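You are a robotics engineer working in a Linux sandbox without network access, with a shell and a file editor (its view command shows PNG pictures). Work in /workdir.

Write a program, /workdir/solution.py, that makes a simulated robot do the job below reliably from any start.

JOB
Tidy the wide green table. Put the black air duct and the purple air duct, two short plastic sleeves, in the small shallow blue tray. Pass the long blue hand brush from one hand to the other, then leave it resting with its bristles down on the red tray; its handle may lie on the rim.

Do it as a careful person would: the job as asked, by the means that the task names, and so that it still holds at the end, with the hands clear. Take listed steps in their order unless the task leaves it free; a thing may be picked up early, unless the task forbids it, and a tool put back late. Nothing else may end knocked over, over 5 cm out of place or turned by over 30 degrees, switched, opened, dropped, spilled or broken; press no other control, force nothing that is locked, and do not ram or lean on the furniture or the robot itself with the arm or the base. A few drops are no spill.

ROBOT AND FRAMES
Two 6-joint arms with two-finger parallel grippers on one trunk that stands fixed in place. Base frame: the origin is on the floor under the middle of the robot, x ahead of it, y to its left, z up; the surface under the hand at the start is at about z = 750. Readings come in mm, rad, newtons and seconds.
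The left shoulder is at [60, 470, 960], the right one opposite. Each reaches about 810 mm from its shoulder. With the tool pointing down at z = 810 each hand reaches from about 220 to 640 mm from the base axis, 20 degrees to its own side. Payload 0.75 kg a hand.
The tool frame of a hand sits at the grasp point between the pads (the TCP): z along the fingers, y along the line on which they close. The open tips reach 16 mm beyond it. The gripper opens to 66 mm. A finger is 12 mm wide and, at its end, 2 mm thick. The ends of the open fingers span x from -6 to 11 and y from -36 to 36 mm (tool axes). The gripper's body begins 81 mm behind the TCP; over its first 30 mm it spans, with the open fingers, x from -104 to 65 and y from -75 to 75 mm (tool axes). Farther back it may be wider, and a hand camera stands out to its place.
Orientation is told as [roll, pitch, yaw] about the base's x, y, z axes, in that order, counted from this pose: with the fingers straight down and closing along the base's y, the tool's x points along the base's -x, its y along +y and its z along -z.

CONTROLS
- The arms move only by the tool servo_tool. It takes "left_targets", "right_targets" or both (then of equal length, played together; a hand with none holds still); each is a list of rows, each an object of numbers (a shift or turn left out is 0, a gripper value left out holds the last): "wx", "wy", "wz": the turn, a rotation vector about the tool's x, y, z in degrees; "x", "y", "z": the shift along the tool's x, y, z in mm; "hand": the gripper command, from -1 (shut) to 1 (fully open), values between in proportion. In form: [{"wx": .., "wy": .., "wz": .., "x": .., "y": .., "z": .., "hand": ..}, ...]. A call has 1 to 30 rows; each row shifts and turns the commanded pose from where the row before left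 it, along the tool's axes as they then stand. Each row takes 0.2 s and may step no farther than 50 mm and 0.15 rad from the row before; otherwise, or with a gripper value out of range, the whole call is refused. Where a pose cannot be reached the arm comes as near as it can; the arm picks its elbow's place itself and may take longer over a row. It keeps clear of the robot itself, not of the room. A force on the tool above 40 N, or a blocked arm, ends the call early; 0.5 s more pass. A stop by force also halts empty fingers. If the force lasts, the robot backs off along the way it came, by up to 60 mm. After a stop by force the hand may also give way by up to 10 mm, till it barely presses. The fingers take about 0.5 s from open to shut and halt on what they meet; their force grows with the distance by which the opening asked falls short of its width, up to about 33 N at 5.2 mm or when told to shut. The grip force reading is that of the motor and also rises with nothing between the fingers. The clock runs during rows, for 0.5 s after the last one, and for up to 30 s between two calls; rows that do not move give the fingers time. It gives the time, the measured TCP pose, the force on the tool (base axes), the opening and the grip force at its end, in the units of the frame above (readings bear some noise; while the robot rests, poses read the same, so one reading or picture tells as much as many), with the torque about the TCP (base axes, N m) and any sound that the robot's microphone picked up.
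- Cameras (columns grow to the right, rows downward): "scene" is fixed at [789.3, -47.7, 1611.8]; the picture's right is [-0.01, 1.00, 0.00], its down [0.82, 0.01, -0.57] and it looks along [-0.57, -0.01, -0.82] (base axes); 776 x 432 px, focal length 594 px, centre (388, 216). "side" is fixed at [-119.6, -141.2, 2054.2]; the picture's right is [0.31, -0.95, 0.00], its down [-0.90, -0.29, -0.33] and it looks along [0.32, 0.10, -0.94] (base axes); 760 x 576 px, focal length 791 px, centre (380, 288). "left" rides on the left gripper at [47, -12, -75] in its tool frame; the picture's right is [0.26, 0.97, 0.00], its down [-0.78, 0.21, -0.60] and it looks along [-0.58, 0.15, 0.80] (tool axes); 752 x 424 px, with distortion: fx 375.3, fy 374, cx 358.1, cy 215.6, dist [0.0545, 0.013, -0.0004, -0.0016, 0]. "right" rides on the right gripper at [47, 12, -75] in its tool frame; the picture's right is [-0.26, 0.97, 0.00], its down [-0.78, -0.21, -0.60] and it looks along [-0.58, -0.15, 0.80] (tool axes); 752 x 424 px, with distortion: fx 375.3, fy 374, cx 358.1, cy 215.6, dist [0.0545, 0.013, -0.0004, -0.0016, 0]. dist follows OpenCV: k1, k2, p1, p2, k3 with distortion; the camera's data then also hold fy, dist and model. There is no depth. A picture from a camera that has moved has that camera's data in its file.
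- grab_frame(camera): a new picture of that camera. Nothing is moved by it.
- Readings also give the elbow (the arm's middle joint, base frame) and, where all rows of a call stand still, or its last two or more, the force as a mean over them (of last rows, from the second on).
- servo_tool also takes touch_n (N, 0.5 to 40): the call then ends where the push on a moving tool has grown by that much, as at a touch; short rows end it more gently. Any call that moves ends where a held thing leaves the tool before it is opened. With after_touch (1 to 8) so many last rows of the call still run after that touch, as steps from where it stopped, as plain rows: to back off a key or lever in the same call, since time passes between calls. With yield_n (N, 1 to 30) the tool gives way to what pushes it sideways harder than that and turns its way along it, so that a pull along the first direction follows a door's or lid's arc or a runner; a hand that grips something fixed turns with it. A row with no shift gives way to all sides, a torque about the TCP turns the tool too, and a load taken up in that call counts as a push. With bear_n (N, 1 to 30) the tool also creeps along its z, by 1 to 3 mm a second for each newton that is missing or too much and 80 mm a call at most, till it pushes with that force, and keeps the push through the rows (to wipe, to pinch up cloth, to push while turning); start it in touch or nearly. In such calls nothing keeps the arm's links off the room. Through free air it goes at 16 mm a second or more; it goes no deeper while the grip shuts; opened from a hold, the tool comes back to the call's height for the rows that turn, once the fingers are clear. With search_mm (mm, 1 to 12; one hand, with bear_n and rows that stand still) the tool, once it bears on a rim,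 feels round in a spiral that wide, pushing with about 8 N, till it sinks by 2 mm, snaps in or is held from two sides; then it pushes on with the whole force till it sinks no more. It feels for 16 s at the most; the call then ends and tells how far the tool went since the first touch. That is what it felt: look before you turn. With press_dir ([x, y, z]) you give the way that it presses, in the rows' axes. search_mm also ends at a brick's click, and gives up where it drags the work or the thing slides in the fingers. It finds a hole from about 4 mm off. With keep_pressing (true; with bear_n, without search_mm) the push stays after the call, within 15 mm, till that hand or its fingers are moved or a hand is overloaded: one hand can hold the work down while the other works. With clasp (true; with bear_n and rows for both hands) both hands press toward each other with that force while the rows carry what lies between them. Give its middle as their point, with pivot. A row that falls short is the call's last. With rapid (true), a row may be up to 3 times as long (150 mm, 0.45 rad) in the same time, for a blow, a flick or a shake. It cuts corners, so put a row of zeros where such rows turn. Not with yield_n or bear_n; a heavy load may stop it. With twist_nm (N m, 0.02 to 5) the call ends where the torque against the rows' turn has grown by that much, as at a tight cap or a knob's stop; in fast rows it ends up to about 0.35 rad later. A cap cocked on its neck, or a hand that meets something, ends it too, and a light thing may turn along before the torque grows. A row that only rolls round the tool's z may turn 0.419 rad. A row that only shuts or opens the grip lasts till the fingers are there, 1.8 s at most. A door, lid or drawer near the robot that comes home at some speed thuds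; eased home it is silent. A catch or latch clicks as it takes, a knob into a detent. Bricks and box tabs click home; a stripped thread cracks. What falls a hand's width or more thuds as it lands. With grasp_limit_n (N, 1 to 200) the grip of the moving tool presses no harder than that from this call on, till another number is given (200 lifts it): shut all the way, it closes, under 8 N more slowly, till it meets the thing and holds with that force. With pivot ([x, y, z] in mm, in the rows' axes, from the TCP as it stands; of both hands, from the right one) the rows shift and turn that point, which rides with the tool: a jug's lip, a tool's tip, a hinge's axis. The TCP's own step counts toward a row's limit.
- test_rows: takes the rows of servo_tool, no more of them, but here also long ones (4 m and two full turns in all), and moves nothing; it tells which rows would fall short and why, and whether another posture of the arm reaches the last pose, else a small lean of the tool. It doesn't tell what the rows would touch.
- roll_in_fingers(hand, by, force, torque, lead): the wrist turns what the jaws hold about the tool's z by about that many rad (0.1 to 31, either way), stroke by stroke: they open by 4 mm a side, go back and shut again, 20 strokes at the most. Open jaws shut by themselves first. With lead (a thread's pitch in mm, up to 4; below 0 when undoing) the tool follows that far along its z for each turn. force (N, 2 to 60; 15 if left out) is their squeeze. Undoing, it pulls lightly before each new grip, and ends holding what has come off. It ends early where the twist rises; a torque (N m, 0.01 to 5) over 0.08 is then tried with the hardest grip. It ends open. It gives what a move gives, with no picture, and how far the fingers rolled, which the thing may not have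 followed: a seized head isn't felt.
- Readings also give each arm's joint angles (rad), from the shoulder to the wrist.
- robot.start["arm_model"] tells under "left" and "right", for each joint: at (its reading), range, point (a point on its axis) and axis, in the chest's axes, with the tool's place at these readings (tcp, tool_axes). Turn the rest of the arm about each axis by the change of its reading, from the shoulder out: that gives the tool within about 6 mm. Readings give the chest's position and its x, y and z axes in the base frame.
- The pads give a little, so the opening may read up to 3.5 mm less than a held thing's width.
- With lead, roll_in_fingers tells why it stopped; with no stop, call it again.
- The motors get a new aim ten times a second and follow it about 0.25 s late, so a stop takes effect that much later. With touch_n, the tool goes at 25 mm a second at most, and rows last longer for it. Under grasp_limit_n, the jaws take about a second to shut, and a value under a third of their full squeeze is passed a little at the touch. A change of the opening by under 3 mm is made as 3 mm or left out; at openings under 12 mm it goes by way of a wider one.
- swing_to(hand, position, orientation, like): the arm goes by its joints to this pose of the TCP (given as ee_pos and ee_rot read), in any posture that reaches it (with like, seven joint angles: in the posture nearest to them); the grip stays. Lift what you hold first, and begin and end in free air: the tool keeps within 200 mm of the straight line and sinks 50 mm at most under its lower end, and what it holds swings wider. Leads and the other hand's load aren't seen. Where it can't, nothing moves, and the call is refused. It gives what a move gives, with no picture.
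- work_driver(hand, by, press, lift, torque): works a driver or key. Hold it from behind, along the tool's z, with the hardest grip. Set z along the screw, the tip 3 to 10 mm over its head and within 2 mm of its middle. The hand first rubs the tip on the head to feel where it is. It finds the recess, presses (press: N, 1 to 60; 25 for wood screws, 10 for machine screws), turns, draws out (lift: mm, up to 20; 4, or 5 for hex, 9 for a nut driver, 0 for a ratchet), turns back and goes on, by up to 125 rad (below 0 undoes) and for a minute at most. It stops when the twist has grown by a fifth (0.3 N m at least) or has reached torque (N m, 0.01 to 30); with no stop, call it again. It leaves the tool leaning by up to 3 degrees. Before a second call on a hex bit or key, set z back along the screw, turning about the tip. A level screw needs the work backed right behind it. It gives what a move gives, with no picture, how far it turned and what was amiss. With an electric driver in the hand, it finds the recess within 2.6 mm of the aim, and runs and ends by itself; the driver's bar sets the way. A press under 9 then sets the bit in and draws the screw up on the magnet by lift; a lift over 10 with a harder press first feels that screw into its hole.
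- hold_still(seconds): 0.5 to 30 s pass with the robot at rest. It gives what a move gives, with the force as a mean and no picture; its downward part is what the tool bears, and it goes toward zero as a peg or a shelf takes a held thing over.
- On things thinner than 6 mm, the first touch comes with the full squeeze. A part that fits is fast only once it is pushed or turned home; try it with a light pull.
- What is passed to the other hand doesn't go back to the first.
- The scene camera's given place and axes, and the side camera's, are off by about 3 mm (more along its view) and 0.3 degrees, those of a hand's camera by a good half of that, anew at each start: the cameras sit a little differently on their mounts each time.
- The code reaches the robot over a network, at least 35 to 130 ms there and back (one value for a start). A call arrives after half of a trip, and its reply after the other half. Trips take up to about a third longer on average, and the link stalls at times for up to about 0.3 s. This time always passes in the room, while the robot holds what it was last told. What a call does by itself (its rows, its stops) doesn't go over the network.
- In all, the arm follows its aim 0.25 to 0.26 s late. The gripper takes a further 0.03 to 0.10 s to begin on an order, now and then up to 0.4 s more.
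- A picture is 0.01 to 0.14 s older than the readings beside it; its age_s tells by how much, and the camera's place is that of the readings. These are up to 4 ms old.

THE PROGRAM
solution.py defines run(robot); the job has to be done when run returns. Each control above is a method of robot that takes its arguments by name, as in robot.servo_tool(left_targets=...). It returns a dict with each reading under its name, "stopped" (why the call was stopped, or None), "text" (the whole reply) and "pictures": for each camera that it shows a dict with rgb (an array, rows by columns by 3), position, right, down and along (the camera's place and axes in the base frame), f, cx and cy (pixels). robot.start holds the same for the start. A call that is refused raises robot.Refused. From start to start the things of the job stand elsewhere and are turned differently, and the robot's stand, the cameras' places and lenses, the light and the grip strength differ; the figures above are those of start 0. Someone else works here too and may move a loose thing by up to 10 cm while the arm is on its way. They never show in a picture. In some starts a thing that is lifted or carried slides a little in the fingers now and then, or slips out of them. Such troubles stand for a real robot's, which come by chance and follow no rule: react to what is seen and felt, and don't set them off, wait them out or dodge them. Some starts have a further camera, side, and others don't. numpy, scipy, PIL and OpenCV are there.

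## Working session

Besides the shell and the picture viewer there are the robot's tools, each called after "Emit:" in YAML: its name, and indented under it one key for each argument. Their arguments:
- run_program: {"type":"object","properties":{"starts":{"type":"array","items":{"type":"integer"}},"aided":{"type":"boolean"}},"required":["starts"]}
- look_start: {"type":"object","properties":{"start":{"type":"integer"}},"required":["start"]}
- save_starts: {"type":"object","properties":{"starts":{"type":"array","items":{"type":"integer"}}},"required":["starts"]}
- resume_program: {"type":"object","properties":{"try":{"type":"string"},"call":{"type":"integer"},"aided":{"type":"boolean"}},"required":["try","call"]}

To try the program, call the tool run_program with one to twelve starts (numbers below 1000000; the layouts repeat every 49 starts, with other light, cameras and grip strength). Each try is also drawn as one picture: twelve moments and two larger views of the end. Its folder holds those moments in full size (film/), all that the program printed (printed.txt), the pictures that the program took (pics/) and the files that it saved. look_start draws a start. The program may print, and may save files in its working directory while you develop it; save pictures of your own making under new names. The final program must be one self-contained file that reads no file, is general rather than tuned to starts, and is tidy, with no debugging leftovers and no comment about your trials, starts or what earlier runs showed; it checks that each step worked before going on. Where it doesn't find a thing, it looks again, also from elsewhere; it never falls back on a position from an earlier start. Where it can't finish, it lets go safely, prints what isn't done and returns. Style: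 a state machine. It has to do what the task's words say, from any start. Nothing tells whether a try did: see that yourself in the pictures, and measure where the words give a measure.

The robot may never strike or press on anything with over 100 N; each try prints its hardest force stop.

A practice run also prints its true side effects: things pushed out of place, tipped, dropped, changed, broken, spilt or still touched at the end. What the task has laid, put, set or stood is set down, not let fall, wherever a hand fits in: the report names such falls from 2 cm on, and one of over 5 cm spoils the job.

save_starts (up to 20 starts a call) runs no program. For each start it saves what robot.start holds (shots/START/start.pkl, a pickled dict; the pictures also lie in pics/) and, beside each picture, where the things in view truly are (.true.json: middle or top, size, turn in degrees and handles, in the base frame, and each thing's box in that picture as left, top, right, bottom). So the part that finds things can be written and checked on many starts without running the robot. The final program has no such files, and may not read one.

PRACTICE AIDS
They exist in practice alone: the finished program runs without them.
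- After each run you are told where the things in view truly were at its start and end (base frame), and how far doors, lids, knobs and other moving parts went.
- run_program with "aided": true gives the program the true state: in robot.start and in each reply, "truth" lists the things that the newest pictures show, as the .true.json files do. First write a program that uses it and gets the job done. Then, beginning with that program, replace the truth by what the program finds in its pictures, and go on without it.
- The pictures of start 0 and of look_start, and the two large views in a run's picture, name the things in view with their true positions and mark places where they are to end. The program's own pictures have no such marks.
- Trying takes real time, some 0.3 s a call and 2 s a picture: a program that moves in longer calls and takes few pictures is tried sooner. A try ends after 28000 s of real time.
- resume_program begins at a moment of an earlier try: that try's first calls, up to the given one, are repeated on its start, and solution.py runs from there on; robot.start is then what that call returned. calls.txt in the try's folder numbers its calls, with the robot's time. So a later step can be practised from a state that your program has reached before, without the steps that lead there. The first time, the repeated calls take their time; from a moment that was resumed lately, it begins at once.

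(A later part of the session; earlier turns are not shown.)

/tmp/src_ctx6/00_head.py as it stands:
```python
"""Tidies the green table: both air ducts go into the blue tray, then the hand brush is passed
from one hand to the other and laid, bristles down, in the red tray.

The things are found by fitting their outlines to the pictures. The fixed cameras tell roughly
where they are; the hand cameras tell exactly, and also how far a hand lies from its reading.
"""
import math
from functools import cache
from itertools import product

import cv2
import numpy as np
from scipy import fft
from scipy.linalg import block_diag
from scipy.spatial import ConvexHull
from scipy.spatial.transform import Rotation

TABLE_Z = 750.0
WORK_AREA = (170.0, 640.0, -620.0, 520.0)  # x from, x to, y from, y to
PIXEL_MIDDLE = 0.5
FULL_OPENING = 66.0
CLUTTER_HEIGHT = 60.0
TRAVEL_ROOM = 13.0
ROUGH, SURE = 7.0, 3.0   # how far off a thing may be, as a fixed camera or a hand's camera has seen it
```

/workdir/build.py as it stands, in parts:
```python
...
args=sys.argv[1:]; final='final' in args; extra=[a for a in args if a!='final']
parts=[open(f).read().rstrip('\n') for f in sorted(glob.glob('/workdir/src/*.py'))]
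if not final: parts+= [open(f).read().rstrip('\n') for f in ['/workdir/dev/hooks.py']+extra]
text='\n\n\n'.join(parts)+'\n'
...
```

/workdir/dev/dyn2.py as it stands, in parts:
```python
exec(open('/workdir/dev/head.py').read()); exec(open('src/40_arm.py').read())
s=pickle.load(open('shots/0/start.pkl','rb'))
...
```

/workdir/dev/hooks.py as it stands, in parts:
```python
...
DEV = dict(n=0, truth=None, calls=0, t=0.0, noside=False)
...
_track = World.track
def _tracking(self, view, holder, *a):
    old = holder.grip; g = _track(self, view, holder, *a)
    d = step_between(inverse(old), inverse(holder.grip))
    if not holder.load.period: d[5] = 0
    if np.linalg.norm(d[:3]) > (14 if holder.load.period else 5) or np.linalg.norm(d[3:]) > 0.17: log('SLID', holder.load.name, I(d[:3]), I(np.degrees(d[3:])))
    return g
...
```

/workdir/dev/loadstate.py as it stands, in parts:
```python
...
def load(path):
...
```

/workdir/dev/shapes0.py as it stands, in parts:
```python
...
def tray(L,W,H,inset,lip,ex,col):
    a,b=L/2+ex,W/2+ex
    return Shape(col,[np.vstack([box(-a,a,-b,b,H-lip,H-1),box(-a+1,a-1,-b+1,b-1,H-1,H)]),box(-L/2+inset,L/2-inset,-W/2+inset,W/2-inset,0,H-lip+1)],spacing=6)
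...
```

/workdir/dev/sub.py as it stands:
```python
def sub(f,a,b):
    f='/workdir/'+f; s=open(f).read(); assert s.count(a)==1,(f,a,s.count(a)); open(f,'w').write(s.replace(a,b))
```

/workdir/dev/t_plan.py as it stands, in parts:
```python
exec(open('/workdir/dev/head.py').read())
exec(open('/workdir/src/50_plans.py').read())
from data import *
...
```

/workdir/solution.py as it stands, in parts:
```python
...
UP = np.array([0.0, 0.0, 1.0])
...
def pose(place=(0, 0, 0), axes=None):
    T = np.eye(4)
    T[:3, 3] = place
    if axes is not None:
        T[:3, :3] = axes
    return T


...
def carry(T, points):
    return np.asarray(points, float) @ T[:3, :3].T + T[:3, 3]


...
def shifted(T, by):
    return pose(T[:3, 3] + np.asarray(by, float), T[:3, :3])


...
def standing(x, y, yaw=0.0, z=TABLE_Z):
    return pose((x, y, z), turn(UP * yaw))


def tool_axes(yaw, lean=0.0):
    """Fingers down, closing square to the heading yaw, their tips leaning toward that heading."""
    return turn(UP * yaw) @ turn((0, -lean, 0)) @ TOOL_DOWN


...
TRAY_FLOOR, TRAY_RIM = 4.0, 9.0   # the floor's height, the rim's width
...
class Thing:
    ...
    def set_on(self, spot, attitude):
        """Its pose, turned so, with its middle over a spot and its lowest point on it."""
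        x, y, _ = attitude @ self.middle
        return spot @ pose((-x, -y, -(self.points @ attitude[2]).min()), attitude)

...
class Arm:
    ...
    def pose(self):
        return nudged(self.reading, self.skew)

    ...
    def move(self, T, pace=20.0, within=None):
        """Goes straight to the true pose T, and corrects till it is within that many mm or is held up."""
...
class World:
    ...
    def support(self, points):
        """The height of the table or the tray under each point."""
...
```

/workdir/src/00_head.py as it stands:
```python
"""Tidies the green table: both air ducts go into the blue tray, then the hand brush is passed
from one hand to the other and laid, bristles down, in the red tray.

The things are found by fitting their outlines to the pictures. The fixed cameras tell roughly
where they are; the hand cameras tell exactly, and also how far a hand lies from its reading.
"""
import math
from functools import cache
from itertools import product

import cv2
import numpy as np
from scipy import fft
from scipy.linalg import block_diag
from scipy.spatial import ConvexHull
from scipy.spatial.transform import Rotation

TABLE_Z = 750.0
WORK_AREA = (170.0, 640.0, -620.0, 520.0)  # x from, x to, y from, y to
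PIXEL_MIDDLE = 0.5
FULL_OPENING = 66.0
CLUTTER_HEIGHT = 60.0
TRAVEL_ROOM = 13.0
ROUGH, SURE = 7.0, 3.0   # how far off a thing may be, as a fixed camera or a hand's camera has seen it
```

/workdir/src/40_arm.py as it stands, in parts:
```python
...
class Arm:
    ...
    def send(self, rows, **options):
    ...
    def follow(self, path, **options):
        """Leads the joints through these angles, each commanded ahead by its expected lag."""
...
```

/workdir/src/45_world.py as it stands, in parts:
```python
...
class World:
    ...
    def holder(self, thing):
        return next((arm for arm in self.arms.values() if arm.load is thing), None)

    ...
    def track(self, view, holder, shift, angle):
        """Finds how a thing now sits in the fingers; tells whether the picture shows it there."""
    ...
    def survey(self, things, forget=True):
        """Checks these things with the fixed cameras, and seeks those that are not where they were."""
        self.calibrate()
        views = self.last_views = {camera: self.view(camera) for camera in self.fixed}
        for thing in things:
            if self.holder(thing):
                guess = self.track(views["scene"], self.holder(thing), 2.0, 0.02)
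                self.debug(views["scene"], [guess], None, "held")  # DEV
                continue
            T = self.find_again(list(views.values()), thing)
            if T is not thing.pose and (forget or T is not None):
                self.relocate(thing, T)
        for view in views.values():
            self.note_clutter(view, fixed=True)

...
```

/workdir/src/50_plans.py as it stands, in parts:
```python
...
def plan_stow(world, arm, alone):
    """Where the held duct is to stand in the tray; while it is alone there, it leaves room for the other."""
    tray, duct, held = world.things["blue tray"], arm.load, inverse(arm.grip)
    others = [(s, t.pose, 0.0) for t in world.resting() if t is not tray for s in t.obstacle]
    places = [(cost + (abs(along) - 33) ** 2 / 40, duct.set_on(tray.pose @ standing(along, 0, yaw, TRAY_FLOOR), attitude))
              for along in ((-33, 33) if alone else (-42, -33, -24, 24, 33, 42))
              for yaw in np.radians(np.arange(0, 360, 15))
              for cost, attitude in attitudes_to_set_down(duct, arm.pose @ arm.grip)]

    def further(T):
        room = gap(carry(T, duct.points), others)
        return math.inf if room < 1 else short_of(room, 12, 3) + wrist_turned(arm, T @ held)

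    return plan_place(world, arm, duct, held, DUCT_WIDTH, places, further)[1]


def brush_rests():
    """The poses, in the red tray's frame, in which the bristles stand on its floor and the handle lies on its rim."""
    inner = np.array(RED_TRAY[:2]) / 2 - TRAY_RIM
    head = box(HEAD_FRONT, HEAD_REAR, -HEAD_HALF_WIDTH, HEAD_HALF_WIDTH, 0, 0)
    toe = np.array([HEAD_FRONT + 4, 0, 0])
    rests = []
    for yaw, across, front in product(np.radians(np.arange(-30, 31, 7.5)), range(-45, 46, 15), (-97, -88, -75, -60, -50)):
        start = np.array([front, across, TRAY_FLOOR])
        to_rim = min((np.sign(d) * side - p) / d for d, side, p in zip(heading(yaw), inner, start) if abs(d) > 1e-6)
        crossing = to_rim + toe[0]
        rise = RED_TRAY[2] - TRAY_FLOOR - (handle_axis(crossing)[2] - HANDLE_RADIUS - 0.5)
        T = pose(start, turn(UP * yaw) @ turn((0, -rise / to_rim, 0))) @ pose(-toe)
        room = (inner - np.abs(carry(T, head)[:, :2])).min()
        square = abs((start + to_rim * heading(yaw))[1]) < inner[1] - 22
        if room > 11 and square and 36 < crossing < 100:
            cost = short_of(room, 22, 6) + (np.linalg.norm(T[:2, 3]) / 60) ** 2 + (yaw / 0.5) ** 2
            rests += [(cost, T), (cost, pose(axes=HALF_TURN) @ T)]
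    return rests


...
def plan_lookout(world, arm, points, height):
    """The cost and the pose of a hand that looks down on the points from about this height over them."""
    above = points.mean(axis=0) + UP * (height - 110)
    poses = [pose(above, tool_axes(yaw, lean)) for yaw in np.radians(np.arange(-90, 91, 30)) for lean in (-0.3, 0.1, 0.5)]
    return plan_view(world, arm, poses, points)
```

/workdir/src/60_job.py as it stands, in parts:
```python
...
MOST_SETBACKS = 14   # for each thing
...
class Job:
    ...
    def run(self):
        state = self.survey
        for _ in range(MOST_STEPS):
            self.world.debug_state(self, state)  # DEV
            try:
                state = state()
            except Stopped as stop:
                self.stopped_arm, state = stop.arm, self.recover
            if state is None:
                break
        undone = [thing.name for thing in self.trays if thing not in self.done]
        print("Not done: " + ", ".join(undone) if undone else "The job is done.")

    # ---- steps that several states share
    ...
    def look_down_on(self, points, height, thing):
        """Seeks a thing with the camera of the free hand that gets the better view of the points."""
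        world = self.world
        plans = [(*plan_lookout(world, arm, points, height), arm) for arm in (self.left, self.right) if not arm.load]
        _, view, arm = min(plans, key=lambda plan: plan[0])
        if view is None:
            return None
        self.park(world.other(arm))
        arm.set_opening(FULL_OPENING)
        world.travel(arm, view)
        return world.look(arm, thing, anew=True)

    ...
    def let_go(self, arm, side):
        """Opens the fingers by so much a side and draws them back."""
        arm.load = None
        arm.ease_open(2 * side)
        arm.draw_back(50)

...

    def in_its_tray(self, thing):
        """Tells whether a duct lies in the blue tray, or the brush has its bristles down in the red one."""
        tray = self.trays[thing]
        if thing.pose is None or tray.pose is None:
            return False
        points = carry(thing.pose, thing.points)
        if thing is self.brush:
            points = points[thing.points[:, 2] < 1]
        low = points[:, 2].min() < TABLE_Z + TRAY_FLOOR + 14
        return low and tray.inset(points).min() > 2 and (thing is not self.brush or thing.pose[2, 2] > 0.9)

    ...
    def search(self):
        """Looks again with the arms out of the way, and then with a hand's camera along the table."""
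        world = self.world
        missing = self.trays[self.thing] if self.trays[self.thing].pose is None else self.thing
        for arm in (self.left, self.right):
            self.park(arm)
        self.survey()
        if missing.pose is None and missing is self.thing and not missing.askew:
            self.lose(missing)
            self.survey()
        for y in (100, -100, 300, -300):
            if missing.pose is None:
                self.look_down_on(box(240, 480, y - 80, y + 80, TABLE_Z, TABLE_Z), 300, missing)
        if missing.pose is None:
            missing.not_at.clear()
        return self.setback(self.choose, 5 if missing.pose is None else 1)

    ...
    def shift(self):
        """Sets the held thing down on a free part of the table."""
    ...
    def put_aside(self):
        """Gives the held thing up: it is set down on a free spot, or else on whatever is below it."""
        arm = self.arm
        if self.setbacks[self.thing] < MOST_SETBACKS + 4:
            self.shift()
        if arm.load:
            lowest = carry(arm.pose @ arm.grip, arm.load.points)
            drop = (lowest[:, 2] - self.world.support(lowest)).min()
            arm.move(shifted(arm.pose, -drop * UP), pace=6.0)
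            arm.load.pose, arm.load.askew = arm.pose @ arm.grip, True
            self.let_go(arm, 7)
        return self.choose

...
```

```bash
cd /workdir; cat > /tmp/p15.py <<'EOF'
import sys; sys.path.insert(0, '/workdir/dev')
from sub import sub
sub('src/00_head.py', 'import math\n', 'import math\nfrom contextlib import suppress\n')
sub('src/50_plans.py', '''    places = [(cost + (abs(along) - 33) ** 2 / 40, duct.set_on(tray.pose @ standing(along, 0, yaw, TRAY_FLOOR), attitude))
''', '''    places = [(cost + (abs(along) - 33) ** 2 / 40,
               duct.set_on(tray.pose @ standing(along, 0, yaw, TRAY_FLOOR), attitude))
''')
sub('src/50_plans.py', '''    rests = []
    for yaw, across, front in product(np.radians(np.arange(-30, 31, 7.5)), range(-45, 46, 15), (-97, -88, -75, -60, -50)):
''', '''    rests, yaws = [], np.radians(np.arange(-30, 31, 7.5))
    for yaw, across, front in product(yaws, range(-45, 46, 15), (-97, -88, -75, -60, -50)):
''')
sub('src/50_plans.py', '''    poses = [pose(above, tool_axes(yaw, lean)) for yaw in np.radians(np.arange(-90, 91, 30)) for lean in (-0.3, 0.1, 0.5)]
''', '''    poses = [pose(above, tool_axes(yaw, lean))
             for yaw, lean in product(np.radians(np.arange(-90, 91, 30)), (-0.3, 0.1, 0.5))]
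''')
sub('src/60_job.py', '''            if state is None:
                break
        undone''', '''            if state is None:
                break
        for arm in (self.left, self.right):
            self.unload(arm)
        undone''')
sub('src/60_job.py', '''    def in_its_tray(self, thing):''', '''    def unload(self, arm):
        """Lowers what the hand still holds onto whatever is below it, and lets it go."""
        if arm.load:
            points = carry(arm.pose @ arm.grip, arm.load.points)
            with suppress(Stopped):
                arm.move(shifted(arm.pose, (self.world.support(points) - points[:, 2]).max() * UP), pace=6.0)
            arm.load.pose, arm.load.askew = arm.pose @ arm.grip, True
            with suppress(Stopped):
                self.let_go(arm, 7)

    def in_its_tray(self, thing):''')
sub('src/60_job.py', '''        arm = self.arm
        if self.setbacks[self.thing] < MOST_SETBACKS + 4:
            self.shift()
        if arm.load:
            lowest = carry(arm.pose @ arm.grip, arm.load.points)
            drop = (lowest[:, 2] - self.world.support(lowest)).min()
            arm.move(shifted(arm.pose, -drop * UP), pace=6.0)
            arm.load.pose, arm.load.askew = arm.pose @ arm.grip, True
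            self.let_go(arm, 7)
        return self.choose''', '''        if self.setbacks[self.thing] < MOST_SETBACKS + 4:
            self.shift()
        self.unload(self.arm)
        return self.choose''')
EOF
python3 /tmp/p15.py; python3 build.py final; awk 'length>120 {print FNR": "length}' solution.py; cat > dev/unused.py <<'EOF'
import ast, re, collections
src=open('/workdir/solution.py').read(); tree=ast.parse(src)
defs=set()
for n in ast.walk(tree):
    if isinstance(n,(ast.FunctionDef,ast.ClassDef)): defs.add(n.name)
    if isinstance(n,ast.Name) and isinstance(n.ctx,ast.Store): defs.add(n.id)
    if isinstance(n,ast.Attribute) and isinstance(n.ctx,ast.Store): defs.add(n.attr)
    if isinstance(n,ast.alias): defs.add(n.asname or n.name)
uses={n.id for n in ast.walk(tree) if isinstance(n,ast.Name) and isinstance(n.ctx,ast.Load)}|{n.attr for n in ast.walk(tree) if isinstance(n,ast.Attribute) and isinstance(n.ctx,ast.Load)}
print('never read:',sorted(defs-uses))
for f in ast.walk(tree):
    if isinstance(f,ast.FunctionDef):
        st={n.id for n in ast.walk(f) if isinstance(n,ast.Name) and isinstance(n.ctx,ast.Store)}|{a.arg for a in f.args.args+f.args.kwonlyargs}|({f.args.kwarg.arg} if f.args.kwarg else set())
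        ld={n.id for n in ast.walk(f) if isinstance(n,ast.Name) and isinstance(n.ctx,ast.Load)}
        if st-ld-{'_','self'}: print(f.name,st-ld-{'_','self'})
EOF
python3 dev/unused.py; grep -n "options" solution.py | head
```

```text
2078 lines final
never read: ['_']
survey {'guess'}
search {'world'}
702:        options = []
707:            options.append(q if near is None else near + wrap(q - near))
708:        return options[0] if near is None else min(options, key=lambda q: np.abs(q - near).sum())
804:    def send(self, rows, **options):
807:                reply = self.robot.servo_tool(**{f"{self.side}_targets": rows[i:i + 30]}, **options)
816:    def follow(self, path, **options):
835:        self.send(rows, **options)
1294:# Each plan is the cheapest of many options; costs stand for a stretched arm, little room and the like.
1313:def cheapest(options, further_cost, limit=MOST_COST):
1316:    for cost, option in sorted(options, key=lambda pair: pair[0]):
```

```bash
cd /workdir; grep -n "touch_n\|follow(\|send(" src/*.py; cat > /tmp/p16.py <<'EOF'
import sys; sys.path.insert(0, '/workdir/dev')
from sub import sub
sub('src/40_arm.py', 'def send(self, rows, **options):', 'def send(self, rows):')
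sub('src/40_arm.py', 'rows[i:i + 30]}, **options)', 'rows[i:i + 30]})')
sub('src/40_arm.py', 'def follow(self, path, **options):', 'def follow(self, path):')
sub('src/40_arm.py', 'self.send(rows, **options)', 'self.send(rows)')
sub('src/45_world.py', '''                guess = self.track(views["scene"], self.holder(thing), 2.0, 0.02)
                self.debug(views["scene"], [guess], None, "held")  # DEV
''', '''                self.track(views["scene"], self.holder(thing), 2.0, 0.02)
                self.debug(views["scene"], [DEV["tracked"]], None, "held")  # DEV
''')
sub('dev/hooks.py', "old = holder.grip; g = _track(self, view, holder, *a)", "old = holder.grip; g = DEV['tracked'] = _track(self, view, holder, *a)")
sub('src/60_job.py', '''        world = self.world
        missing = ''', '''        missing = ''')
EOF
python3 /tmp/p16.py; python3 build.py final; python3 dev/unused.py; awk 'length>120 {print FNR": "length}' solution.py; python3 build.py /tmp/cfg2.py dev/dumpstate.py; python3 -c "
for l in (1,5,9,13,17,21,26,29,33,37,41,45): print(3381+l, end=', ')
print(3381%49)"
```

```text
src/40_arm.py:150:    def send(self, rows, **options):
src/40_arm.py:162:    def follow(self, path, **options):
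src/40_arm.py:181:        self.send(rows, **options)
src/40_arm.py:233:            self.follow(self.line(self.q, T, pace))
src/40_arm.py:246:        self.send([{"hand": float(np.clip(2 * opening / FULL_OPENING - 1, -1, 1))} for opening in openings])
src/45_world.py:361:        arm.follow(path)
2077 lines final
never read: ['_']
2211 lines dev
3382, 3386, 3390, 3394, 3398, 3402, 3407, 3410, 3414, 3418, 3422, 3426, 0
```

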